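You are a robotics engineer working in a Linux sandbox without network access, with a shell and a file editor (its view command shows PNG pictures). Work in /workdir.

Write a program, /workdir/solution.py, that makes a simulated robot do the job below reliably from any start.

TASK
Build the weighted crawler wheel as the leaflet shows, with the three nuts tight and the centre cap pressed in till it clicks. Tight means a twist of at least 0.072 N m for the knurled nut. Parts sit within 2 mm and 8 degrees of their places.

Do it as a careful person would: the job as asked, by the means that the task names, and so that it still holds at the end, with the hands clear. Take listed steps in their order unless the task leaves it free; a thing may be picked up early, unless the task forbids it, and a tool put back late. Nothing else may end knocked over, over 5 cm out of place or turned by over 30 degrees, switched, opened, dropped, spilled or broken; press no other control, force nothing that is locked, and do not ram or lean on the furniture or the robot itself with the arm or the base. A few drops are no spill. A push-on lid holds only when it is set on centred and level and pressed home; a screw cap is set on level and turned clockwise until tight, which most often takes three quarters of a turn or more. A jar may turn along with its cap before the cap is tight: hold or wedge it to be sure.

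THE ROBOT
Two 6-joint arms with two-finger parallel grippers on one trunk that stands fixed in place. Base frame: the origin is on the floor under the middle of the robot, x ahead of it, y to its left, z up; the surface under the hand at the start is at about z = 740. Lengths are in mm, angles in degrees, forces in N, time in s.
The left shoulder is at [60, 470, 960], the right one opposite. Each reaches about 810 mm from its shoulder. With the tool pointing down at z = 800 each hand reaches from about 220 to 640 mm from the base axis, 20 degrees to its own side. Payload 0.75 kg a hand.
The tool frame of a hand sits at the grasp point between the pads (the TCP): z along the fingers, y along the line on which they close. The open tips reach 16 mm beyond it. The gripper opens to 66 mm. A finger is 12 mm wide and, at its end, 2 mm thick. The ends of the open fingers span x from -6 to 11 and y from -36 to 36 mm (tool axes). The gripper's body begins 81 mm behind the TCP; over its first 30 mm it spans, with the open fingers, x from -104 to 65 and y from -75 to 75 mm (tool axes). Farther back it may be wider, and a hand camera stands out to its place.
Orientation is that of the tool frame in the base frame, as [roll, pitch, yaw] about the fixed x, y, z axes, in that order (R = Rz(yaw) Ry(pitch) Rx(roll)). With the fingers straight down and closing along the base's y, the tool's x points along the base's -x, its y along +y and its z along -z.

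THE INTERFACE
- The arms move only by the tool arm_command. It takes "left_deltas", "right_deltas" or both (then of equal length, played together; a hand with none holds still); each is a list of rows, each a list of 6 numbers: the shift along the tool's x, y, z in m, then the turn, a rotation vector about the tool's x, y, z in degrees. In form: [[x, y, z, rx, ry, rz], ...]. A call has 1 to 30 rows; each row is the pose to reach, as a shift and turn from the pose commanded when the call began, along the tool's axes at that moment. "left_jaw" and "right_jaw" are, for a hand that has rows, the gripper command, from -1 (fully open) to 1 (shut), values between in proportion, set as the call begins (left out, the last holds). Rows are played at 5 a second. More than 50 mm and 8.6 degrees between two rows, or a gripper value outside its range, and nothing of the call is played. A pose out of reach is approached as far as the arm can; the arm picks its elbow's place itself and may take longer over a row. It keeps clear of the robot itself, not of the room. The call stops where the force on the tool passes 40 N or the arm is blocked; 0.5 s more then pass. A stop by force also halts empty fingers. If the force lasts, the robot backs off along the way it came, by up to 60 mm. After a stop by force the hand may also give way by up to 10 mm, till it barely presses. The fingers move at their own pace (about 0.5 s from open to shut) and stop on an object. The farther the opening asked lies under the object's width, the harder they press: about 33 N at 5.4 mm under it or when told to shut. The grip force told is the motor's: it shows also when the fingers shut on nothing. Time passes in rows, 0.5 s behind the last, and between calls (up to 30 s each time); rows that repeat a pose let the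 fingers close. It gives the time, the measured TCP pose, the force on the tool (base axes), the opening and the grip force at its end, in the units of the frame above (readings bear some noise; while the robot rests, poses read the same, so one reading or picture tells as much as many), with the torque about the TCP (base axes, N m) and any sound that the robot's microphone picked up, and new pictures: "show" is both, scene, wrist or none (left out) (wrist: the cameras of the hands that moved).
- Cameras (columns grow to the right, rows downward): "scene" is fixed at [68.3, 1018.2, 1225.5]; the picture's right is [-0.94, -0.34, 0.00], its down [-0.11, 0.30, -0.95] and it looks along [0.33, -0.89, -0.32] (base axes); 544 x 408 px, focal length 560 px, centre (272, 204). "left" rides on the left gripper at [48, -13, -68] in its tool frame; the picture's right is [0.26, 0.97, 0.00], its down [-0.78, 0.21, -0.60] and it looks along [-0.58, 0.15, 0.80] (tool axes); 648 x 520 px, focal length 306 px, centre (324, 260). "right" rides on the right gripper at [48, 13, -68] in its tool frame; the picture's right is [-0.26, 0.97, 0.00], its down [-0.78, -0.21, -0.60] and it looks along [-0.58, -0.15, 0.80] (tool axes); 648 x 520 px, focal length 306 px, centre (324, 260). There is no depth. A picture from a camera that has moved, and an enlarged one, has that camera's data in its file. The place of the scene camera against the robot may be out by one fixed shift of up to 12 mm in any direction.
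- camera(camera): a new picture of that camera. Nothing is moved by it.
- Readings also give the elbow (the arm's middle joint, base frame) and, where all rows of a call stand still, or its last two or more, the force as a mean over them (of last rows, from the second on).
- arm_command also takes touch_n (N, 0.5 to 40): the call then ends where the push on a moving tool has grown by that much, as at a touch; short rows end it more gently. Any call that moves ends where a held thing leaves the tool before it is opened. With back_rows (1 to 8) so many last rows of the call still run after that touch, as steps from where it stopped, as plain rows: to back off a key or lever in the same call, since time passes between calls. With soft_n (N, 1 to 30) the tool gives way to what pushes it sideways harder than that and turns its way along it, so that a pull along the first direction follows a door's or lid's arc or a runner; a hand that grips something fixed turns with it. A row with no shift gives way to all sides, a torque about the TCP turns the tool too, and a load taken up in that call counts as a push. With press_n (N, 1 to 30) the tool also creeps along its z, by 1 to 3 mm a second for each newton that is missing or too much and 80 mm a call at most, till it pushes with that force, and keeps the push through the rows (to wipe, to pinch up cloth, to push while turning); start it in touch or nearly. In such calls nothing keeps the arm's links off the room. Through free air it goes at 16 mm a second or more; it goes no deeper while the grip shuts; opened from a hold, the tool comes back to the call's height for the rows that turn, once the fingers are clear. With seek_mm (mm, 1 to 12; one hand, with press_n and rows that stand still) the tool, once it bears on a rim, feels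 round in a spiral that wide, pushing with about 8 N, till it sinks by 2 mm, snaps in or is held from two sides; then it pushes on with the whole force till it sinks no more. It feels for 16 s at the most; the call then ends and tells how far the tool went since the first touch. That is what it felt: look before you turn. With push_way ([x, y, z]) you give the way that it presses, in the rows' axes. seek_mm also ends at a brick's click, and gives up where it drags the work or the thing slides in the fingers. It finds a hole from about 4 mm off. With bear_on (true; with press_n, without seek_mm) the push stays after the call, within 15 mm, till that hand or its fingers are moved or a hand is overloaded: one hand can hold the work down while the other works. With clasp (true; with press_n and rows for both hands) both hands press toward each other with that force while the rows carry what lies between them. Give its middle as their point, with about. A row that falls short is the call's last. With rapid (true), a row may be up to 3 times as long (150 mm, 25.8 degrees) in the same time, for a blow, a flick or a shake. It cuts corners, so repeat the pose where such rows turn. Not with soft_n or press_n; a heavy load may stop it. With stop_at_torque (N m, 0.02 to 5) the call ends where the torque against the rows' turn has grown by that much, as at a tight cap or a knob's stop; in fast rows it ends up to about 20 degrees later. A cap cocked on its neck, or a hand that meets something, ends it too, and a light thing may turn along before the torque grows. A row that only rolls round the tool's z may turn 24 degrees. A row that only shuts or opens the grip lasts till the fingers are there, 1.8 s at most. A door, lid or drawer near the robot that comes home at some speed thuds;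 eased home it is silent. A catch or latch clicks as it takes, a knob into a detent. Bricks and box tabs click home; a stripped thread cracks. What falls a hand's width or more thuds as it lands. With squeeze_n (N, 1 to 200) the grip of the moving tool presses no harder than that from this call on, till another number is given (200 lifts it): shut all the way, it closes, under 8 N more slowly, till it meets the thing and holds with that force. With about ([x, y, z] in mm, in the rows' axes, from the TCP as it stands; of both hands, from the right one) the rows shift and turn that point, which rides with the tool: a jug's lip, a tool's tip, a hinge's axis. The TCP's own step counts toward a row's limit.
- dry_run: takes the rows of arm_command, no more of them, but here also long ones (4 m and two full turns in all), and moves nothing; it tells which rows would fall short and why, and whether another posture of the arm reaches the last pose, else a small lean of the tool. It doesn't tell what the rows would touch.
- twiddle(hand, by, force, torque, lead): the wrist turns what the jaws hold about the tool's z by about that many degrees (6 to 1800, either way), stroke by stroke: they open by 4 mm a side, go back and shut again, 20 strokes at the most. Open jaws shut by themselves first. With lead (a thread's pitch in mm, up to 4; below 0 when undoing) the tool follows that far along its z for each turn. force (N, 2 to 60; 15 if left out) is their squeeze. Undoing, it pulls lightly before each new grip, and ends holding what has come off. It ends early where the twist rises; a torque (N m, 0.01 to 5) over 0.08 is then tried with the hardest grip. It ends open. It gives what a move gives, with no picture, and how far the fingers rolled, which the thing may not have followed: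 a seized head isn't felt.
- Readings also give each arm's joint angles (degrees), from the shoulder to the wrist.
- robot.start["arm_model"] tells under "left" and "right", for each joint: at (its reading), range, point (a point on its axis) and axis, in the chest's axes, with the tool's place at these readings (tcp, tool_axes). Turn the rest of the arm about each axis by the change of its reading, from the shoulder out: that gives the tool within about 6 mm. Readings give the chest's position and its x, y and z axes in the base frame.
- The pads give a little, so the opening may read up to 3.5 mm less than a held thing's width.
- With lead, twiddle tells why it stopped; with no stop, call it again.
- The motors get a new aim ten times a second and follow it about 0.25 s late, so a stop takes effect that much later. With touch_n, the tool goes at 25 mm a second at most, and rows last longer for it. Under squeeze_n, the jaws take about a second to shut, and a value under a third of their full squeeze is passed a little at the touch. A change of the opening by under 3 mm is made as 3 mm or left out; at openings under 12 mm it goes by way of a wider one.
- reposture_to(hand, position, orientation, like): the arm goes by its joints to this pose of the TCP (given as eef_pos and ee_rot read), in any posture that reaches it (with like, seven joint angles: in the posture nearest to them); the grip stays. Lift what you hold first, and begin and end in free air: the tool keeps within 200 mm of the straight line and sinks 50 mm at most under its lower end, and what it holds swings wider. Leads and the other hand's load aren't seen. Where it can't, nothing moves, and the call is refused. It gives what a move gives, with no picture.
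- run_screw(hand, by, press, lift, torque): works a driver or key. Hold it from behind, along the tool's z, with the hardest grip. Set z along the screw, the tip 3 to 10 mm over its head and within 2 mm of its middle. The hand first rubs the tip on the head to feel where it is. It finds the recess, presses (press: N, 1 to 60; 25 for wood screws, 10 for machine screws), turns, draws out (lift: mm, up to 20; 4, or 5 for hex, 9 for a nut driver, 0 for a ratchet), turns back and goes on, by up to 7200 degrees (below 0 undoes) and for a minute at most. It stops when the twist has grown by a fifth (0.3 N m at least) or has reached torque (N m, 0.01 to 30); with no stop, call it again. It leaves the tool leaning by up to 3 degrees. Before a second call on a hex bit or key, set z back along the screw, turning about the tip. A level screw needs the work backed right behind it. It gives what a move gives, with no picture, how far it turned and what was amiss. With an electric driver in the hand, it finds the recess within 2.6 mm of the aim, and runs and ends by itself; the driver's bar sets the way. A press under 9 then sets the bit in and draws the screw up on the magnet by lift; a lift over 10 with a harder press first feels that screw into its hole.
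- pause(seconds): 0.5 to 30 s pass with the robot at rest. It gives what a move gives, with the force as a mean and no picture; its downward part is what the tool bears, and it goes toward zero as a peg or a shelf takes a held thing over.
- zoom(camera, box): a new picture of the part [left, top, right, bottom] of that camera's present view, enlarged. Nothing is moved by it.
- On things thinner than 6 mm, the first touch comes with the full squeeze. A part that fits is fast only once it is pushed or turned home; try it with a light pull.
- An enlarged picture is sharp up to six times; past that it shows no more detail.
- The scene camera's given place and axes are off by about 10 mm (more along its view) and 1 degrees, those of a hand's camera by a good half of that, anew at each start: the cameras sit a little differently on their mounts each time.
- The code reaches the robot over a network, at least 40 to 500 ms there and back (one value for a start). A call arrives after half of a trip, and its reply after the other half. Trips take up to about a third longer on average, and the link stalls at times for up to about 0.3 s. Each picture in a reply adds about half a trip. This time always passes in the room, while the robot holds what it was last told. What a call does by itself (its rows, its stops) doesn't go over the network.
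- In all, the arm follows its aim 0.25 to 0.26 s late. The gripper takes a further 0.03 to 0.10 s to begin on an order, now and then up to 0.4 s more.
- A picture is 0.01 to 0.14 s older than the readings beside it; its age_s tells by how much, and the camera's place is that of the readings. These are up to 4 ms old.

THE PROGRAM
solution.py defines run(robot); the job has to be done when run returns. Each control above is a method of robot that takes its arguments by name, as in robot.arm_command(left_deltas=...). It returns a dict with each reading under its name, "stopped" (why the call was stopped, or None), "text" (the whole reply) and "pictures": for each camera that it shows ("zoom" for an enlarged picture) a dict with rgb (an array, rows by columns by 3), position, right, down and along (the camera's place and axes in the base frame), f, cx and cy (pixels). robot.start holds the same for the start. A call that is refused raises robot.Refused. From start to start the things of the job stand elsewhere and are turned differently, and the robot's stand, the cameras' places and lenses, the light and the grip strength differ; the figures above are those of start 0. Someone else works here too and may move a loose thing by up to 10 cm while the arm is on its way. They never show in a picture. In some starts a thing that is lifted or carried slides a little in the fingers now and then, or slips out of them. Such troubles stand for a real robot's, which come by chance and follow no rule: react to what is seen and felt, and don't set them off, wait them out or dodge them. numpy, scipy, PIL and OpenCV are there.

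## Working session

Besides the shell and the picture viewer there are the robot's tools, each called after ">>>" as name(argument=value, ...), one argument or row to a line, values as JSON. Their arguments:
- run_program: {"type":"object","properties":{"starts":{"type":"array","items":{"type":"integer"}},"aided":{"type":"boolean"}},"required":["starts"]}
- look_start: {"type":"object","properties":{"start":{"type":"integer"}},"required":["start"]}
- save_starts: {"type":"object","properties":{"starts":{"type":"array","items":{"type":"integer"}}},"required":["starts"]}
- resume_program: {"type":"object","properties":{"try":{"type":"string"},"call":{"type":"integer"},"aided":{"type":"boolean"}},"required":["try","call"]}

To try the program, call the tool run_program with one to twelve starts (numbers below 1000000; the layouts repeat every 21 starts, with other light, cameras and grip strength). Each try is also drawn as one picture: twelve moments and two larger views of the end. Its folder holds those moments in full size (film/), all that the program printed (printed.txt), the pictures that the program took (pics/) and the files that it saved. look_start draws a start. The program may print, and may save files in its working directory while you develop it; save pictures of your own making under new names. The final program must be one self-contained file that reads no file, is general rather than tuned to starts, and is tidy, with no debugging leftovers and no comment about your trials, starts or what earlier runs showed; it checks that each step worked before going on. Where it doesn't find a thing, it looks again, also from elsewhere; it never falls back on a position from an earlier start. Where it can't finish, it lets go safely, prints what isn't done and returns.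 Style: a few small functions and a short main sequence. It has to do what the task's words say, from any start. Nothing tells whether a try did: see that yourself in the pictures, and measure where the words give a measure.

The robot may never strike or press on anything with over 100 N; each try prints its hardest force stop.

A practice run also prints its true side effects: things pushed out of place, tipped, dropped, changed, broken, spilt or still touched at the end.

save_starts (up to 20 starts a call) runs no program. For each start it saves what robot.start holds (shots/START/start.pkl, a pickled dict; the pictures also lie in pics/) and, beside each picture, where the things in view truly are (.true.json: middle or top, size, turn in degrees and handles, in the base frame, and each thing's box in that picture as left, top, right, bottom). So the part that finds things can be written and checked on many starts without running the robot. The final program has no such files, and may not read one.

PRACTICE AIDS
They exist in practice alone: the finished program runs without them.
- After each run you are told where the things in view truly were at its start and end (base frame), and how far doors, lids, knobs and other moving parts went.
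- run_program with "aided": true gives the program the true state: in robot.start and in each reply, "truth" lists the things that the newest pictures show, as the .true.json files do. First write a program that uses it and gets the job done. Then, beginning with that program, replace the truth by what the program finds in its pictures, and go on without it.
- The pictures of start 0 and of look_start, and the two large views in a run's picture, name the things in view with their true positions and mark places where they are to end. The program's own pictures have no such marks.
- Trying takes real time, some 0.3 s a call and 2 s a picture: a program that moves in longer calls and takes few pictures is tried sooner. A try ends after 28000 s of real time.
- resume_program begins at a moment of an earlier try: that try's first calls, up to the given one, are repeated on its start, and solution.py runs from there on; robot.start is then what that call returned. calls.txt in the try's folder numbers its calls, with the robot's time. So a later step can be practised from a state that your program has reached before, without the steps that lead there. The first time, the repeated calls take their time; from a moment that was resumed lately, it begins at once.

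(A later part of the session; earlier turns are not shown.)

```bash
cd /workdir && cat src/d_cell.py src/e_survey.py
```

```text
# ---------------------------------------------------------------- the kinds of parts and the bench

ALL_ROUND = np.arange(0, 360, 15)
THIRDS = np.arange(0, 360, 120)


class Kind:
    """A kind of part: how it looks, how it may be held, and where it goes on the barrel.

    `area` bounds the patch of its colour in a picture of the bench. `width` is what the fingers span and `hold` the
    place on the part that they aim at. `repeat` is the turn after which it looks the same (0 if round). It meets the
    wheel at the height `entry`, is led in by `depth` and ends at `rest`; `guide` is what shows of the wheel till then."""

    def __init__(self, name, shape, colour, area, width, hold, yaws=ALL_ROUND, repeat=0, reversible=False, slant=0,
                 pad=TIP[0], places=((0, 0, 0),), turns=ALL_ROUND, entry=0.0, depth=0, rest=0.0, guide=BARREL):
        self.name, self.shape, self.colour, self.area, self.width = name, shape, colour, area, width
        self.repeat, self.reversible, self.small = repeat, reversible, bool(shape.radius < 10)
        self.places, self.turns, self.guide = np.array(places, float), turns, guide
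        self.entry, self.depth, self.rest = entry, depth, rest
        yaw, pitch, bite = grid(yaws, range(-180, 180, 5) if self.small else range(-50, 51, 5), (1.5, 3, 4.5))
        self.grips = (rz(yaw) @ shift((0, *hold)) @ ry(180 - pitch) @ up(bite - TIP[2])
                      @ shift(np.outer(np.where(pitch == 0, pad, TIP[0]), (-1, 0, 0))))
        self.direct = abs(pitch) <= slant
        stands = carry(self.grips, hand_skin(width))[..., 2].min(1) > .5
        self.costs = 100 * ~self.direct + 150 * ~stands + .2 * abs(pitch) - 8 * bite + 30 * (yaw % 60 > 0) * (repeat == 60)

    def turned_over(self, T):
        return T @ up(self.shape.height) @ rx(180)


BARRELS = Kind('barrel', BARREL, 'dark', (1700, 6500), 54.5, (0, 17), repeat=120, slant=50)
HUBS = Kind('hex hub', HUB, 'blue', (80, 800), 12.5, (0, 22), yaws=range(0, 360, 30), repeat=60, reversible=True,
            turns=np.arange(0, 360, 60), entry=DECK, depth=11, rest=4)
SLUGS = Kind('brass slug', SLUG, 'brass', (60, 900), 11, (0, 27), reversible=True, places=BORES,
             entry=DECK, depth=11, rest=3.5)
FACES = Kind('spoked face', FACE, 'grey', (1200, 4500), 54.6, (0, 9.5), repeat=120, turns=THIRDS,
             entry=STUD_TIP, depth=20, rest=DECK)
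TYRES = Kind('tyre', TYRE, 'dark', (6500, 28000), 32, (44.4, 31), turns=THIRDS - 30, entry=38, depth=21, rest=1, guide=FACED)
RINGS = Kind('bead ring', RING, 'red', (1100, 4500), 12.2, (24.8, 5.3), repeat=120, reversible=True, turns=THIRDS,
             yaws=np.add.outer(THIRDS, (-60, -45, -30, -15, 0)).ravel(), entry=STUD_TIP, depth=8, rest=FACE_TOP, guide=FACED)
NUTS = Kind('knurled nut', NUT, 'dark', (90, 600), 13, (0, 7.5), pad=0, places=STUDS, entry=STUD_TIP, rest=49.6, guide=RINGED)
CAPS = Kind('centre cap', CAP, 'red', (110, 800), 15.8, (0, 18), turns=np.arange(0, 360, 60),
            entry=FACE_TOP, rest=FACE_TOP - 6, guide=FACED)
BY_SIZE = TYRES, BARRELS, RINGS, FACES, CAPS, HUBS, SLUGS, NUTS

CORNER, PITCH, CELLS = np.array([150, -660]), 2, (350, 660)


def cells(points):
    """The squares of the bench's map under these points."""
    return np.clip(np.round((points[..., :2] - CORNER) / PITCH), 0, np.subtract(CELLS, 1)).astype(np.int32)


def lookup(chart, points):
    return chart[tuple(np.moveaxis(cells(points), -1, 0))]


def grown(chart, margin):
    size = 2 * int(margin / PITCH) + 1
    return cv2.dilate(chart, cv2.getStructuringElement(cv2.MORPH_ELLIPSE, (size, size)))


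def footprint(points):
    """The squares of the map within the outline of the points."""
    return cv2.fillConvexPoly(np.zeros(CELLS, np.uint8), cv2.convexHull(cells(points)[:, ::-1].copy()), 1)


class Part:
    """A part where it was last seen; while it is held, `grip` is its pose in the tool's frame."""

    def __init__(self, kind, pose):
        self.kind, self.shape, self.pose, self.grip = kind, kind.shape, pose, None

    @property
    def middle(self):
        return origin(self.pose @ shift(self.shape.middle))


class Cell:
    """All that is known: the arms, the bench's heights, the loose parts and the wheel as far as it is built."""

    def __init__(self, robot):
        self.arms = [Arm(robot, side) for side in SHOULDER]
        for arm in self.arms:
            arm.pair = self.arms
        self.ground = np.full(CELLS, TABLE, np.float32)
        self.ground[:(STAND[0] - CORNER[0]) // PITCH] = STAND[1]
        self.barrel, self.loose, self.fitted = None, [], []
        self.sightings, self.places, self.setbacks = [], [], 0

    def things(self, without=None):
        """The shapes and poses of the loose parts, the barrel and all that is on it."""
        things = [(part.shape, part.pose) for part in self.loose if part is not without]
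        if self.barrel not in (None, without):
            things += [(BARREL, self.barrel.pose)] + [(kind.shape, self.barrel.pose @ T) for kind, T in self.fitted]
        return things

    def guide(self, shape):
        """A shape in the barrel's frame, hidden where the fitted parts hide it."""
        cores = [core + np.r_[origin(T)[:2], 0, 0, T[2, 3], T[2, 3]] for kind, T in self.fitted for core in kind.shape.cores]
        return Shape([shape.fixed], shape.tubes, shape.cores + cores)

    def relief(self, without=None):
        """The heights of the bench with everything on it."""
        heights = self.ground.copy()
        for shape, T in self.things(without):
            for points in shape.pieces:
                heights = np.maximum(heights, footprint(carry(T, points)) * np.float32(carry(T, points)[:, 2].max()))
        return heights


# ---------------------------------------------------------------- moving about and learning the arms' errors

def headroom(cell, arm, T):
    """How far the hand at T, with what it holds, is above the cruising height and the leaflet."""
    points = hand_skin(arm.opening)
    if arm.load:
        points = np.vstack([points, carry(arm.load.grip, arm.load.shape.skin)])
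    points = carry(T, points)
    return (points[..., 2] - np.maximum(CRUISE, lookup(cell.ground, points) + 20)).min(-1)


def raised(cell, arm, T):
    return up(np.maximum(0, -headroom(cell, arm, T))) @ T


def rise(cell, arm, **options):
    if headroom(cell, arm, arm.pose) < -6:
        arm.line(raised(cell, arm, arm.pose), speed=15, **options)


def swing(cell, arm, T, **options):
    """Go over to T, or above it, at the cruising height or higher."""
    rise(cell, arm)
    if arm.unsure:
        arm.posture(np.clip(arm.q, LOWEST, HIGHEST))
    goal = arm.joints(raised(cell, arm, T))
    count = 1 + int((abs(goal - arm.q) / (4, 4, 6, 7, 7, 7)).max())
    way = arm.joints(raised(cell, arm, arm.true(np.linspace(arm.q, goal, count + 1)[1:])))
    arm.follow(np.clip(way, LOWEST - 3, HIGHEST + 2), **options)


def stance(arm, bearing, reach, tilt=0, z=950):
    """A pose in front of the shoulder; the bearing counts toward the middle of the bench."""
    shoulder = SHOULDER[arm.side]
    return pointing(arm.side, shoulder * (1, 1, 0) + polar(reach, -np.sign(shoulder[1]) * bearing, z), tilt)


def park(cell, arm):
    if not arm.parked:
        swing(cell, arm, stance(arm, 14, 290))
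    arm.parked = True


def travel(cell, arm, T, **options):
    """Swing over to T once the other arm is out of the way."""
    park(cell, cell.arms[arm is cell.arms[0]])
    arm.parked = False
    swing(cell, arm, T, **options)


def descend(arm, T):
    """Go down the last bit to T, and again if the readings show too much of a miss."""
    lead = np.zeros(3)
    for heights in ((8, 3, 0), (5, 5, 2, 0), (5, 5, 2, 0), (5, 5, 2, 0)):
        arm.line(*up(np.array(heights)) @ shift(lead) @ T)
        miss = origin(arm.pose @ shift(TIP)) - origin(T @ shift(TIP))
        dbg('      descend', miss)
        if norm(miss) < 1.7:
            return
        lead -= np.clip(miss, -3, 3) / 2


def viewpoints(cell, arm, point, distances, count):
    """Reachable poses that point the hand at a point, as unlike each other as may be."""
    tilt, sway, spin, distance = grid(range(-10, 50, 10), (-25, -12, 0, 12, 25), range(-120, 121, 30), distances)
    poses = pointing(arm.side, point, tilt, sway, spin) @ up(-distance)
    slant = lean(poses @ ry(160))
    poses = poses[(slack(arm.joints(poses)) > 1) & (headroom(cell, arm, poses) > 0) & (slant < 42)]
    if not len(poses):
        return []
    spread = arm.joints(poses) * (3, 3, 1.5, 1, 1, .4)
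    chosen = [np.argmin(norm(spread - spread.mean(0), axis=1))]
    while len(chosen) < count:
        chosen.append(np.argmax(norm(spread[:, None] - spread[chosen], axis=2).min(1)))
    return [poses[k] for k in chosen[:1] + sorted(chosen[1:], key=lambda k: spread[k, 5])]


def calibrate(cell):
    """Fit both arms' joint errors, and each place of the barrel, to all sightings of the barrel."""
    doubt = np.tile([2.] * 6 + [.7] * 6, 2)

    def misfit(x):
        out = [x[:24] / doubt]
        for arm, error in zip(cell.arms, x[:24].reshape(2, 12)):
            mine = [s[1:] for s in cell.sightings if s[0] == arm.side]
            if mine:
                place, q, seen = map(np.array, zip(*mine))
                at = x[24:].reshape(-1, 3)[place]
                deck = shift(at * (1, 1, 0)) @ up(TABLE + DECK) @ rz(at[:, 2])
                expected = inv(arm.true(q, error) @ arm.mount) @ deck
                off, far = origin(expected) - origin(seen), norm(origin(seen), axis=1, keepdims=True)
                off -= .6 * origin(seen) * (off * origin(seen)).sum(1, keepdims=True) / far**2
                twist = (rotvec(inv(expected) @ seen) + 60) % 120 - 60
                out += [(off / (.002 * far)).ravel(), (twist / (.001 * far)).ravel()]
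        return np.concatenate(out)

    x = least_squares(misfit, np.r_[cell.arms[0].error, cell.arms[1].error, np.ravel(cell.places)], loss='soft_l1',
                      f_scale=2, max_nfev=40).x
    cell.arms[0].error, cell.arms[1].error, cell.places = x[:12], x[12:24], list(x[24:].reshape(-1, 3))
    cell.barrel.pose = shift((*x[-3:-1], TABLE)) @ rz(x[-1])
    dbg('   rms', misfit(x)[24:].std(), cell.places[-1])


def study_barrel(cell, arm, distances, count):
    """Look at the barrel from several sides and learn the arm's errors from that; gives the good views' number."""
    good = 0
    for T in viewpoints(cell, arm, origin(cell.barrel.pose @ up(DECK)), distances, count):
        travel(cell, arm, T, opening=66)
        rough = not any(s[0] == arm.side for s in cell.sightings)
        view = snap(arm, origin(cell.barrel.pose @ up(DECK)), 190 if rough else 95)
        poses = cell.barrel.pose @ rz(np.arange(0, 120, 8) if rough else np.array([0]))
        seen, score = locate(view, BARREL, poses, 60 if rough else 25)
        dbg('barrel', arm.side, score, origin(seen), lean(seen))
        if score > .5:
            good += 1
            place = np.r_[origin(seen)[:2], heading(seen[:, 0])]
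            if not cell.places or not rough and norm(place - cell.places[-1]) > 20:
                cell.places.append(place)
            cell.sightings.append((arm.side, len(cell.places) - 1, view.q, inv(view.camera) @ seen @ up(DECK)))
            calibrate(cell)
    return good


# ---------------------------------------------------------------- finding the parts

LOOKOUTS = np.array([(x, y, TABLE) for y, way in ((-130, -1), (-410, 1), (410, -1), (130, 1))
                     for x in (270, 400, 530, 670)[::way]])


def look_at(cell, arm, point, whim=0):
    """A picture that shows a point of the bench above the fingers, from as steeply as the arm can manage."""
    tilt, spin, distance = grid(range(-10, 50, 5), range(-60, 61, 15), (300, 340, 380))
    aims = shift(carry(arm.mount, np.outer(distance, (0, -.37, .93))))
    poses = pointing(arm.side, point, tilt, 0, spin) @ inv(aims)
    cost = abs(tilt) + abs(distance - 340) / 6 + abs(spin - 50 * np.sin(2 * whim)) / 3
    travel(cell, arm, poses[np.argmin(cost + 100 * np.maximum(0, 5 - slack(arm.joints(poses))))], opening=66)
    return snap(arm)


def flatten(view):
    """The picture laid on the bench's map, as redness, yellowness and lightness against the wood; and what it covers."""
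    spots = np.dstack([*(np.indices(CELLS) * PITCH + CORNER[:, None, None]), np.full(CELLS, BOARD)])
    rays = origin(view.camera) - spots
    seen = (rays[..., 2] > .6 * norm(rays, axis=2)) & (spots[..., 0] > STAND[0] + 15)
    seen[seen] = ~view.hides(spots[seen], 3)
    image = cv2.warpPerspective(np.log(view.rgb.astype(np.float32) + 8), view.plane(spots[0, 0], PITCH)[:, (1, 0, 2)],
                                CELLS[::-1], flags=cv2.INTER_LINEAR | cv2.WARP_INVERSE_MAP)
    tones = image @ np.array([[1, 0, 0], [-1, 1, 1], [0, -1, 0]])
    light = tones[seen & (tones[..., 2] > np.percentile(tones[seen, 2], 90) - .5)]
    warmth = light[:, 0] + light[:, 1]
    return tones - np.median(light[abs(warmth - np.percentile(warmth, 88)) < .1], 0), seen


def opened(mask, margin):
    """A mask without what is thinner than twice the margin."""
    return grown(1 - grown(np.uint8(mask == 0), margin), margin)


def closed(mask, margin):
    return 1 - opened(mask == 0, margin)


def colours(view):
    """Which squares of the bench's map show which colour in a picture; the leaflet and all behind it is paper."""
    tones, seen = flatten(view)
    red, yellow, light = np.moveaxis(tones, -1, 0)
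    neutral = np.hypot(red + .1, yellow + .2) < .1
    paper = opened(seen & neutral & (light > -.6), 6)
    paper[:(BACK - CORNER[0]) // PITCH] = 0
    paper = grown(closed(np.maximum.accumulate(paper), 50), 2) > 0
    lead = grown(opened(yellow + light > .45, 2), 6) > 0
    masks = {'board': np.hypot(red + .38, yellow + .32) < .14, 'wood': (abs(red) < .12) & (abs(yellow) < .17) & ~neutral,
             'red': (red > .7) & (yellow < .1), 'blue': yellow < -.52, 'grey': neutral & (light > -.7),
             'brass': (yellow - red / 2 > .16) & (red < .36) & ~lead,
             'dark': (light < -.65) & (abs(red + .1) < .2) & (abs(yellow + .1) < .3)}
    return {'seen': seen, 'paper': paper & seen, **{name: mask & seen & ~paper for name, mask in masks.items()}}


def along_ray(view, points, z):
    """Where the camera's rays through the points meet a level."""
    eye = origin(view.camera)
    return eye + (points - eye) * (z - eye[2]) / (points[..., 2:] - eye[2])


def blobs(cell, view, masks, kind):
    """The middles of the patches that could be a part of this kind, and are no known part."""
    known = sum((footprint(along_ray(view, carry(T, shape.skin), BOARD)) for shape, T in cell.things()), np.uint8(0 * masks['seen']))
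    mask = opened(closed(masks[kind.colour], 2 if kind.small else 4) > grown(known, 6), 2)
    _, labels, stats, centres = cv2.connectedComponentsWithStats(mask)
    cut = set(labels[grown(np.uint8(~masks['seen']), 4) > 0]) if kind.small else ()
    for k, (*_, width, height, area) in enumerate(stats):
        if k and k not in cut and kind.area[0] < area * PITCH**2 < kind.area[1] and max(width, height) * PITCH < 4 * kind.shape.radius + 40:
            yield along_ray(view, np.r_[centres[k, ::-1] * PITCH + CORNER, BOARD], 743 + min(kind.shape.height, 24) / 2)


def chart(cell, pictures):
    """Enter the boards, the holders on them and the leaflet into the bench's map."""
    votes = {name: sum(np.int32(masks[name]) for masks in pictures) for name in pictures[0]}
    boards = np.zeros(CELLS, np.uint8)
    for outline in cv2.findContours(opened(votes['board'] > votes['wood'], 4), cv2.RETR_EXTERNAL, cv2.CHAIN_APPROX_NONE)[0]:
        if cv2.contourArea(outline) * PITCH**2 > 3000:
            cv2.fillConvexPoly(boards, np.int32(cv2.boxPoints(cv2.minAreaRect(outline)).round()), 1)
    holders = opened((votes['wood'] > votes['board']) > grown(1 - boards, 8), 2)
    behind = np.cumsum(np.maximum.accumulate(opened(2 * votes['paper'] > votes['seen'], 8)), 0) * PITCH
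    heights = [grown(boards, 2) * BOARD, holders * (BOARD + 9), TABLE + LEAFLET_SLOPE * np.minimum(behind, 200)]
    cell.ground = np.float32(np.max([cell.ground, *heights], 0))
```

```bash
cd /workdir && cat src/f_handle.py src/g_build.py src/h_nuts.py
```

```text
# ---------------------------------------------------------------- picking up and putting down

def upright(T, shape):
    """The pose with its lean taken out, about the shape's middle."""
    return shift(origin(T @ shift(shape.middle))) @ rz(heading(T[:, 0])) @ shift(-shape.middle)


def rested(kind, T):
    """A measured pose put into the form that the grips are laid out for."""
    if kind.reversible and lean(T) > 120:
        T = kind.turned_over(T)
    if lean(T) < (9 if kind.small else 2):
        return upright(T, kind.shape)
    return T @ rz(heading(T[2, :2])) if kind.small and not kind.repeat else T


def guesses(kind, middle):
    """The ways in which a part may rest with its middle at a point."""
    turns = rz(np.arange(0, kind.repeat or 1, 10))
    if kind.small:
        yaw, pitch = grid(np.arange(0, 180 if kind.reversible else 360, 15), (90,))
        turns = np.concatenate([turns, rz(yaw) @ ry(pitch) @ rz(30)])
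    return shift(middle) @ turns @ shift(-kind.shape.middle)


def span(shape):
    return 2.4 * np.hypot(shape.radius, shape.height / 2) + 12


def nearest_arm(cell, point):
    return min(cell.arms, key=lambda arm: norm(point - SHOULDER[arm.side]))


def observe(arm, part):
    """Measure how a loose part rests; tells whether it was seen."""
    view = snap(arm, part.middle, span(part.shape) + 20)
    T, score = locate(view, part.shape, guesses(part.kind, part.middle), 14)
    dbg('   observe', part.kind.name, arm.side, score, origin(T), origin(T) - origin(part.pose), lean(T)); show(view, [(part.shape, T)])
    if score > .45:
        part.pose = rested(part.kind, T)
    return score > .45


def intrusion(heights, tools, opening, margin):
    """How deep the hand would dip into the things on the bench, if they were wider by the margin."""
    skin = hand_skin(opening)
    points = carry(tools, skin)
    needed = np.where(skin[:, 2] < -45, lookup(grown(heights, margin + 10), points) + 5,
                      lookup(grown(heights, margin), points))
    return (needed + .4 - points[..., 2]).max(-1, initial=0)


def gape(kind):
    """The opening at which the fingers go round a part."""
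    return min(66, kind.width + (9 if kind.small else 14))


def strain(q):
    """A cost for joints near their limits or far from an easy posture."""
    return 3 * np.maximum(0, 5 - slack(q)) + .03 * abs(q[..., 5]) + .05 * abs(q[..., 3])


def choose_grip(cell, part, whim):
    """The best arm and grip for a part as it rests; `whim` stirs the choice. Gives the arm and the grip's number."""
    kind, options = part.kind, []
    floor = carry(part.pose, part.shape.skin)[:, 2].min()
    heights = cell.relief(without=part)
    heights = np.where(heights > floor + 3.5, heights, floor).astype(np.float32)
    for arm, pose in product(cell.arms, [part.pose] + [kind.turned_over(part.pose)] * (kind.reversible and kind.small)):
        tools = pose @ kind.grips
        q = arm.joints(tools)
        fit = np.flatnonzero((tools[:, 2, 2] < -.55) & (abs(tools[:, 2, 1]) < .3) & (slack(q) > 0)
                             & (slack(arm.joints(up(45) @ tools)) > 0))
        cost = (kind.costs[fit] + strain(q[fit]) + 40 * abs(tools[fit, 2, 1]) + .03 * norm(q[fit] - arm.q, axis=1)
                + 150 * intrusion(heights, tools[fit], gape(kind), 2) + 3 * intrusion(heights, tools[fit], gape(kind), 6)
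                + 8 * np.sin(np.radians(q[fit, 5] + 137 * whim)) * bool(whim))
        options += [(cost[k], arm, fit[k], pose) for k in np.argsort(cost)[:1] if cost[k] < 700]
    if not options:
        raise Trouble(f'the {kind.name} cannot be reached where it lies')
    cost, arm, number, part.pose = min(options, key=lambda option: option[0])
    dbg('grip for', kind.name, arm.side, cost, 'direct', kind.direct[number], 'tilt', lean(part.pose @ kind.grips[number] @ ry(180)), arm.joints(part.pose @ kind.grips[number]))
    return arm, number


def hover(cell, part):
    """Bring a hand over a part and measure it from there; gives the arm and the number of the grip to use."""
    misses = 0
    arm, number = choose_grip(cell, part, cell.setbacks)
    for _ in range(5):
        travel(cell, arm, part.pose @ part.kind.grips[number], opening=max(gape(part.kind), 44))
        seen, looker = observe(arm, part), arm
        misses += not seen
        if misses > 1:
            break
        arm, number = choose_grip(cell, part, cell.setbacks + misses)
        change = inv(arm.pose) @ part.pose @ part.kind.grips[number]
        if seen and arm is looker and lean(change) < 11 and norm(rotvec(change)) < 35:
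            return arm, number
    raise Trouble(f'the {part.kind.name} is not where it was')


def check_grip(arm):
    """Measure how the part sits in the fingers."""
    holds(arm)
    part = arm.load
    view = snap(arm, origin(arm.pose @ part.grip @ shift(part.shape.middle)), span(part.shape))
    view.tool, view.camera, view.load = np.eye(4), arm.mount, None
    swung = nudge(np.outer((0, -8, 8), (0, 0, 0, 0, 1, 0)), TIP) @ part.grip
    doubt = np.array([5, .4 if part.kind.small else 3, 3, 1.5, 15, 2 if part.kind.small else 10])
    grip, score = max((refine([(view, part.shape)], T, doubt, prior=part.grip)
                       for T in [part.grip] + candidates(view, part.shape, swung, 6)), key=lambda fit: fit[1])
    dbg('   grip', score, arm.opening, origin(grip), origin(grip) - origin(part.grip), rotvec(grip @ inv(part.grip))); show(view, [(part.shape, grip)])
    if score < .35:
        raise Trouble(f'the {part.kind.name} does not sit well in the fingers')
    part.grip = grip


def holds(arm):
    if not -5 < arm.opening - arm.load.kind.width < 3:
        raise Trouble(f'the {arm.load.kind.name} is not in the fingers')


def pick(cell, part):
    """Take a loose part; gives the arm and whether its grip will do for fitting the part."""
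    arm, number = hover(cell, part)
    tool = part.pose @ part.kind.grips[number]
    arm.line(raised(cell, arm, tool), up(14) @ tool, opening=gape(part.kind))
    descend(arm, tool)
    arm.jaws(0, rows=4)
    part.grip = inv(arm.pose) @ part.pose
    part.grip[1, 3] -= origin(inv(arm.pose) @ tool)[1]
    arm.load = part
    dbg('   shut', arm.opening)
    holds(arm)
    arm.line(up(5) @ arm.pose, up(12) @ arm.pose, raised(cell, arm, up(13) @ arm.pose))
    holds(arm)
    return arm, part.kind.direct[number]


def let_go(cell, arm):
    part, arm.load = arm.load, None
    part.pose = arm.pose @ part.grip
    arm.jaws(min(66, arm.opening + 8))
    arm.line(up(5) @ arm.pose, up(12) @ arm.pose, raised(cell, arm, up(30) @ arm.pose))


def grip_yaw(part):
    """The turn about the part's axis at which the fingers hold it."""
    return heading(inv(part.grip)[:, 1]) - 90


def open_spots(heights, radius):
    """Points of the bare table with that much room around them."""
    x, y = grid(range(260, 520, 15), range(-480, 481, 15))
    spots = np.c_[x, y, 0 * x + TABLE]
    return spots[lookup(grown(heights, radius), spots) < TABLE + 1]


def choose_place(cell, arm, spots=None):
    """Where to put the held part: upright if the grip allows, else lying with its foot away from the shoulder."""
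    part, heights = arm.load, cell.relief(without=arm.load)
    if spots is None:
        spots = open_spots(heights, part.shape.radius + 25)
        out = norm((spots - SHOULDER[arm.side])[:, :2], axis=1)
        spots = spots[(abs(out - 470) < 80) & (norm((spots - SITE)[:, :2], axis=1) > 110 + part.shape.radius)]
    number, yaw = grid(range(len(spots)), ALL_ROUND)
    spots = spots[number.astype(int)]
    outward = heading(spots - SHOULDER[arm.side])
    lying = up(part.kind.width / 2) @ ry(-90) @ shift(-part.shape.middle)
    for rest, yaw_cost in ((np.eye(4), 0), (lying, .3))[:1 + part.kind.small]:
        poses = shift(spots) @ rz(outward + yaw) @ rest @ rz(-grip_yaw(part))
        tools = poses @ inv(part.grip)
        q = arm.joints(tools)
        fit = np.flatnonzero((slack(q) > 1) & (slack(arm.joints(up(60) @ tools)) > 0))
        cost = strain(q[fit]) + .1 * norm(q[fit] - arm.q, axis=1) + yaw_cost * abs((yaw[fit] + 180) % 360 - 180)
        fit = fit[np.argsort(cost)[:600]]
        fit = fit[intrusion(heights, up(1.5) @ tools[fit], gape(part.kind), 6) == 0]
        if len(fit):
            return poses[fit[0]]
    raise Trouble(f'there is no room to put the {part.kind.name} down')


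def put_down(cell, arm, spots=None):
    part, pose = arm.load, choose_place(cell, arm, spots)
    dbg('put', origin(pose), lean(pose), arm.joints(pose @ inv(part.grip)))
    travel(cell, arm, pose @ inv(part.grip))
    check_grip(arm)
    arm.line(*up(np.array([14, 8, 4, 2, 0, -2])) @ pose @ inv(part.grip))
    dbg('   down', origin(arm.pose @ part.grip) - origin(pose))
    let_go(cell, arm)
    part.pose = rested(part.kind, part.pose)


def fetch(cell, part):
    """Get a part into a hand in a grip that will do for fitting it, by way of the table if need be."""
    for _ in range(4):
        arm, direct = pick(cell, part)
        if direct:
            return arm
        put_down(cell, arm)
    raise Trouble(f'the {part.kind.name} could not be got into a good grip')


# ---------------------------------------------------------------- building the wheel

SITE = np.array([335, 0, TABLE])


def bring_barrel(cell):
    """Carry the barrel to where both hands reach it pointing straight down."""
    for part in cell.loose:
        if norm((part.middle - SITE)[:2]) < part.shape.radius + 75:
            put_down(cell, pick(cell, part)[0])
    arm, _ = pick(cell, cell.barrel)
    put_down(cell, arm, SITE[None])
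    for arm in (arm, cell.arms[arm is cell.arms[0]]):
        study_barrel(cell, arm, (70, 100, 140), 4)


def vantage(cell, arm, T, guide):
    """A pose beside T from which the camera sees much of the wheel past the fingers and their load."""
    def worth(step):
        q = arm.joints(T @ shift(step))
        seen = len(View(arm, q).outline(guide, cell.barrel.pose)[0])
        return min(.7, seen / len(guide.fixed)) - norm(step) / 400 - (slack(q) < 0)

    return T @ shift(max(block(range(-60, 31, 10), range(-90, 91, 15), [0]), key=worth))


def check_wheel(cell, arm, guide):
    """Measure the wheel's place, with a wider search if it has been moved."""
    for width, reach, turns in ((90, 8, [0, -5, 5]), (170, 45, range(-56, 60, 7)), (90, 8, [0, -5, 5])):
        view = snap(arm, origin(cell.barrel.pose @ up(guide.height - 15)), width)
        prior = shift((*origin(cell.barrel.pose)[:2], TABLE)) @ rz(heading(cell.barrel.pose[:, 0]))
        T, score = locate(view, guide, prior @ rz(np.array(turns)), reach, UPRIGHT)
        dbg('   wheel', width, score, origin(T) - origin(cell.barrel.pose), rotvec(T @ inv(cell.barrel.pose))); show(view, [(guide, T)])
        if score > .5:
            cell.barrel.pose = T
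            if width < 100:
                return
    raise Trouble('the wheel is not where it was')


def choose_seat(cell, arm, place):
    """The held part's pose in the barrel's frame, at no height, with the turn that suits the arm best."""
    part, kind = arm.load, arm.load.kind
    turns = kind.turns
    if kind is SLUGS:
        turns = heading(STUDS[np.argmin(norm(STUDS - place, axis=1))] - place) + np.array([0, 180])
    seats = shift(place) @ rz(turns - (0 if kind.repeat else grip_yaw(part)))
    q = arm.joints(cell.barrel.pose @ seats @ up(kind.entry) @ inv(part.grip))
    if slack(q).max() < -1:
        raise Trouble('the wheel is out of reach')
    return seats[np.argmin(strain(q) if kind is not NUTS else abs(q[:, 5] + 150))]


def line_up(cell, arm, place):
    """Measure the held part against the wheel from above its place; gives its seat."""
    part, kind = arm.load, arm.load.kind
    seat, guide = choose_seat(cell, arm, place), cell.guide(kind.guide)
    travel(cell, arm, vantage(cell, arm, raised(cell, arm, tool_at(cell, arm, seat, STUD_TIP)), guide))
    check_grip(arm)
    check_wheel(cell, arm, guide)
    return seat


def tool_at(cell, arm, seat, height):
    return cell.barrel.pose @ seat @ up(height) @ inv(arm.load.grip)


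def offset(cell, arm, seat):
    """Where the held part's foot is, seen from its seat."""
    return origin(inv(cell.barrel.pose @ seat) @ arm.pose @ arm.load.grip)


def peck(cell, arm, seat):
    """Lower the held part gently at its place until it goes in; tells whether it did."""
    kind = arm.load.kind
    arm.line(*tool_at(cell, arm, seat, np.array([STUD_TIP + 12, kind.entry + 9, kind.entry + 4])))
    lead = -.3 * offset(cell, arm, seat) * (1, 1, 0)
    dbg('   over', offset(cell, arm, seat))
    for attempt in range(6):
        heights = kind.entry + np.array([4] * 2 * bool(attempt) + [3, 2, .5, -1, -3, -4.5])
        arm.line(*tool_at(cell, arm, seat @ shift(lead + polar(.6 * (attempt > 1), 137 * attempt)), heights))
        off = offset(cell, arm, seat)
        dbg('   peck', off, arm.robot.last[arm.side + '_ft_force'])
        if off[2] < kind.entry - 2.3 if kind is not NUTS else norm(off[:2]) < 1.3:
            return True
        lead -= .35 * np.clip(off, -2, 2) * (1, 1, 0)
    return False


def insert(cell, arm, place, depth):
    """Line the held part up with its place and lower it in by that depth; gives its seat."""
    kind = arm.load.kind
    for _ in range(3):
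        seat = line_up(cell, arm, place)
        if peck(cell, arm, seat):
            if depth:
                arm.line(up(kind.entry - depth - offset(cell, arm, seat)[2]) @ arm.pose, speed=3)
                dbg('   deep', offset(cell, arm, seat))
            return seat
    raise Trouble(f'the {kind.name} does not go into its place')


def check_seated(cell, arm, kind, seat):
    view = snap(arm, origin(cell.barrel.pose @ up(DECK)), 100 if kind is not TYRES else 150)
    show(view, [(kind.shape, cell.barrel.pose @ seat @ up(kind.rest))])


def fit_part(cell, kind, place, depth):
    part = min((p for p in cell.loose if p.kind is kind), key=lambda p: norm(p.middle - SITE))
    arm = fetch(cell, part)
    seat = insert(cell, arm, place, depth)
    let_go(cell, arm)
    cell.loose.remove(part)
    cell.fitted.append((kind, seat @ up(kind.rest)))
    check_seated(cell, arm, kind, seat)


# ---------------------------------------------------------------- the nuts and the cap

TWIST = .12  # N m: well over the 0.072 asked for, as the arm feels a twist only roughly
ROLLS = np.arange(-160, 151, 10)
HAND_BOXES = np.array([(-7, 12, 20, 16), (-14, 16, 29, 0), (-21, 21, 39, -20), (-25, 21, 44, -37),
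                       (-32, 38, 78, -81), (38, 65, 28, -61), (-106, -32, 34, -103)])


def clearance(points):
    """How far points, in a tool's frame, keep from that hand and the space behind it."""
    x, y, z = np.moveaxis(points[..., None, :], -1, 0)
    back, front, side, low = HAND_BOXES.T
    gaps = np.maximum(0, [np.maximum(back - x, x - front), abs(y) - side, z - low])
    return norm(gaps, axis=0).min((-1, -2))


def over_stud(cell, arm, stud, tip, roll):
    """The tool straight over a stud, with its fingertips at a height on the wheel and its last joint at `roll`."""
    return pointing(arm.side, carry(cell.barrel.pose, [stud + (0, 0, tip + TIP[2])])[0], spin=roll)


def longest_run(free):
    """The first and last roll of the longest unbroken stretch of free ones."""
    edges = np.flatnonzero(np.diff(np.r_[0, free, 0])).reshape(-1, 2)
    first, last = max(edges, key=lambda pair: pair[1] - pair[0], default=(0, 1))
    return ROLLS[first], ROLLS[last - 1]


def withdrawn(tool):
    return up(25) @ tool @ up(-50)


def holding_poses(cell, stud):
    """Ways to lay the shut fingertips on the ring, or else on the tyre, across from a stud; and which are on the tyre."""
    aside, yaw, tilt, spin = grid((-50, -20, 0, 20, 50), range(-75, 76, 15), (56, 64, 68, 72), range(-180, 180, 15))
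    on_tyre = abs(aside) > 30
    spots = carry(cell.barrel.pose, polar(24 + 15 * on_tyre, heading(-stud) + aside, np.where(on_tyre, TYRE_TOP, RING_TOP)))
    tools = shift(spots) @ rz(heading(origin(cell.barrel.pose) - spots) + yaw) @ ry(180 - tilt) @ rz(spin) @ shift(-TIP)
    dip = spots[:, 2] - carry(tools, hand_skin(0)[:-len(BODY_SKIN)])[..., 2].min(1)
    tools = up(dip) @ tools
    fit = (dip < 5) & (intrusion(cell.relief(without=cell.barrel), up(-8) @ tools, 0, 4) == 0)
    return tools[fit], on_tyre[fit]


def plan_hold(cell, stud):
    """Which hand holds the wheel and at what pose, which hand turns the nut and between what rolls."""
    tools, on_tyre = holding_poses(cell, stud)
    plans = []
    for holder, turner in (cell.arms, cell.arms[::-1]):
        q = holder.joints(tools)
        fit = (slack(q) > 0) & (slack(holder.joints(withdrawn(tools))) > 0)
        turning = inv(over_stud(cell, turner, stud, RING_TOP, ROLLS))
        for tool, cost in zip(tools[fit], 4 * strain(q[fit]) + 230 * on_tyre[fit]):
            room = clearance(carry(turning @ tool, hand_skin(0)))
            first, last = longest_run(room > 12)
            if last - first > 80:
                plans.append((last - first + 3 * min(room.min(), 30) - cost, holder, tool, turner, first, last))
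    if not plans:
        raise Trouble('no hand can hold the wheel')
    score, *plan = max(plans, key=lambda plan: plan[0])
    dbg('hold', heading(origin(cell.barrel.pose) - carry(cell.barrel.pose, [stud])[0]), len(plans), score, plan[0].side, *plan[3:], plan[0].joints(plan[1]), lean(plan[1] @ ry(180)), heading(-plan[1][:, 2]), 'r', norm(origin(inv(cell.barrel.pose) @ plan[1] @ shift(TIP))[:2]))
    return plan


def press_down(arm):
    """Press on what lies under the fingertips until the arm reads about 15 N."""
    for force in (5, 9, 12, 15):
        reading = arm.bear(force)[arm.side + '_ft_force'][2]
        dbg('   press', force, reading, origin(arm.pose @ shift(TIP)))
        if reading > 14:
            return


def run_down(arm, holder, tool, first, last):
    """Turn the nut under the tool, stroke by stroke; tells whether it twice in a row resisted with the full twist.

    The hand bears down a little as it turns, or the nut would lift the wheel off the bench."""
    descend(arm, tool)
    for _ in range(2 + 2600 // (last - first)):
        arm.bear(3, wait=4, opening=0)
        stopped = arm.roll(last, 12, stop_at_torque=TWIST)
        dbg('   stroke', arm.q[5], arm.opening, origin(arm.pose) - origin(tool), stopped[:60], origin(holder.pose @ shift(TIP)))
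        drift = (origin(arm.pose) - origin(tool)) * (1, 1, 0)
        if not -5 < arm.opening - NUTS.width < 3 or norm(drift) > 6:
            return False
        if stopped:
            press_down(holder)
            arm.bear(3)
            stopped = arm.roll(arm.aim[5] + 22, 2, stop_at_torque=TWIST)
            dbg('   confirm', arm.q[5], arm.opening, origin(arm.pose) - origin(tool), stopped[:60])
            return 'torque' in stopped and -5 < arm.opening - NUTS.width < 3
        arm.line(shift(drift) @ tool @ rz(last - first), opening=24)
        dbg('   lifted', origin(arm.pose) - origin(tool))
        arm.roll(first)
    return False


def tighten(cell, stud):
    """Run a nut down till it is tight, while the other hand keeps the wheel from turning along."""
    holder, hold, arm, first, last = plan_hold(cell, stud)
    travel(cell, holder, withdrawn(hold), opening=0)
    holder.line(*up(np.array([25, 10, 5, 2, 0, -2])) @ hold)
    arm.parked = False
    above = raised(cell, arm, over_stud(cell, arm, stud, STUD_TIP + 20, first))
    aside = shift(polar(120, heading(SHOULDER[arm.side] - origin(above)))) @ above
    try:
        press_down(holder)
        swing(cell, arm, aside, opening=24)
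        arm.line(above)
        check_wheel(cell, arm, cell.guide(RINGED))
        tight = run_down(arm, holder, over_stud(cell, arm, stud, RING_TOP + 5, first), first, last)
    finally:
        arm.jaws(24, squeeze_n=200)
        arm.line(up(10) @ arm.pose, up(above[2, 3] - arm.pose[2, 3]) @ arm.pose)
        arm.line(shift(origin(aside) - origin(above)) @ arm.pose)
        holder.line(up(12) @ holder.pose, withdrawn(hold))
    travel(cell, arm, above, opening=66)
    check_wheel(cell, arm, cell.guide(RINGED))
    if not tight:
        raise Trouble('a nut is not tight yet')


def click_home(arm):
    """Press the held cap in, harder each time, till it clicks."""
    for force in (6, 10, 14, 18, 23):
        reply = arm.bear(force)
        dbg('   click', force, reply[arm.side + '_ft_force'], origin(arm.pose @ arm.load.grip))
        if 'heard' in reply['text']:
            arm.line(arm.pose)
            return
    raise Trouble('the centre cap does not click')
```

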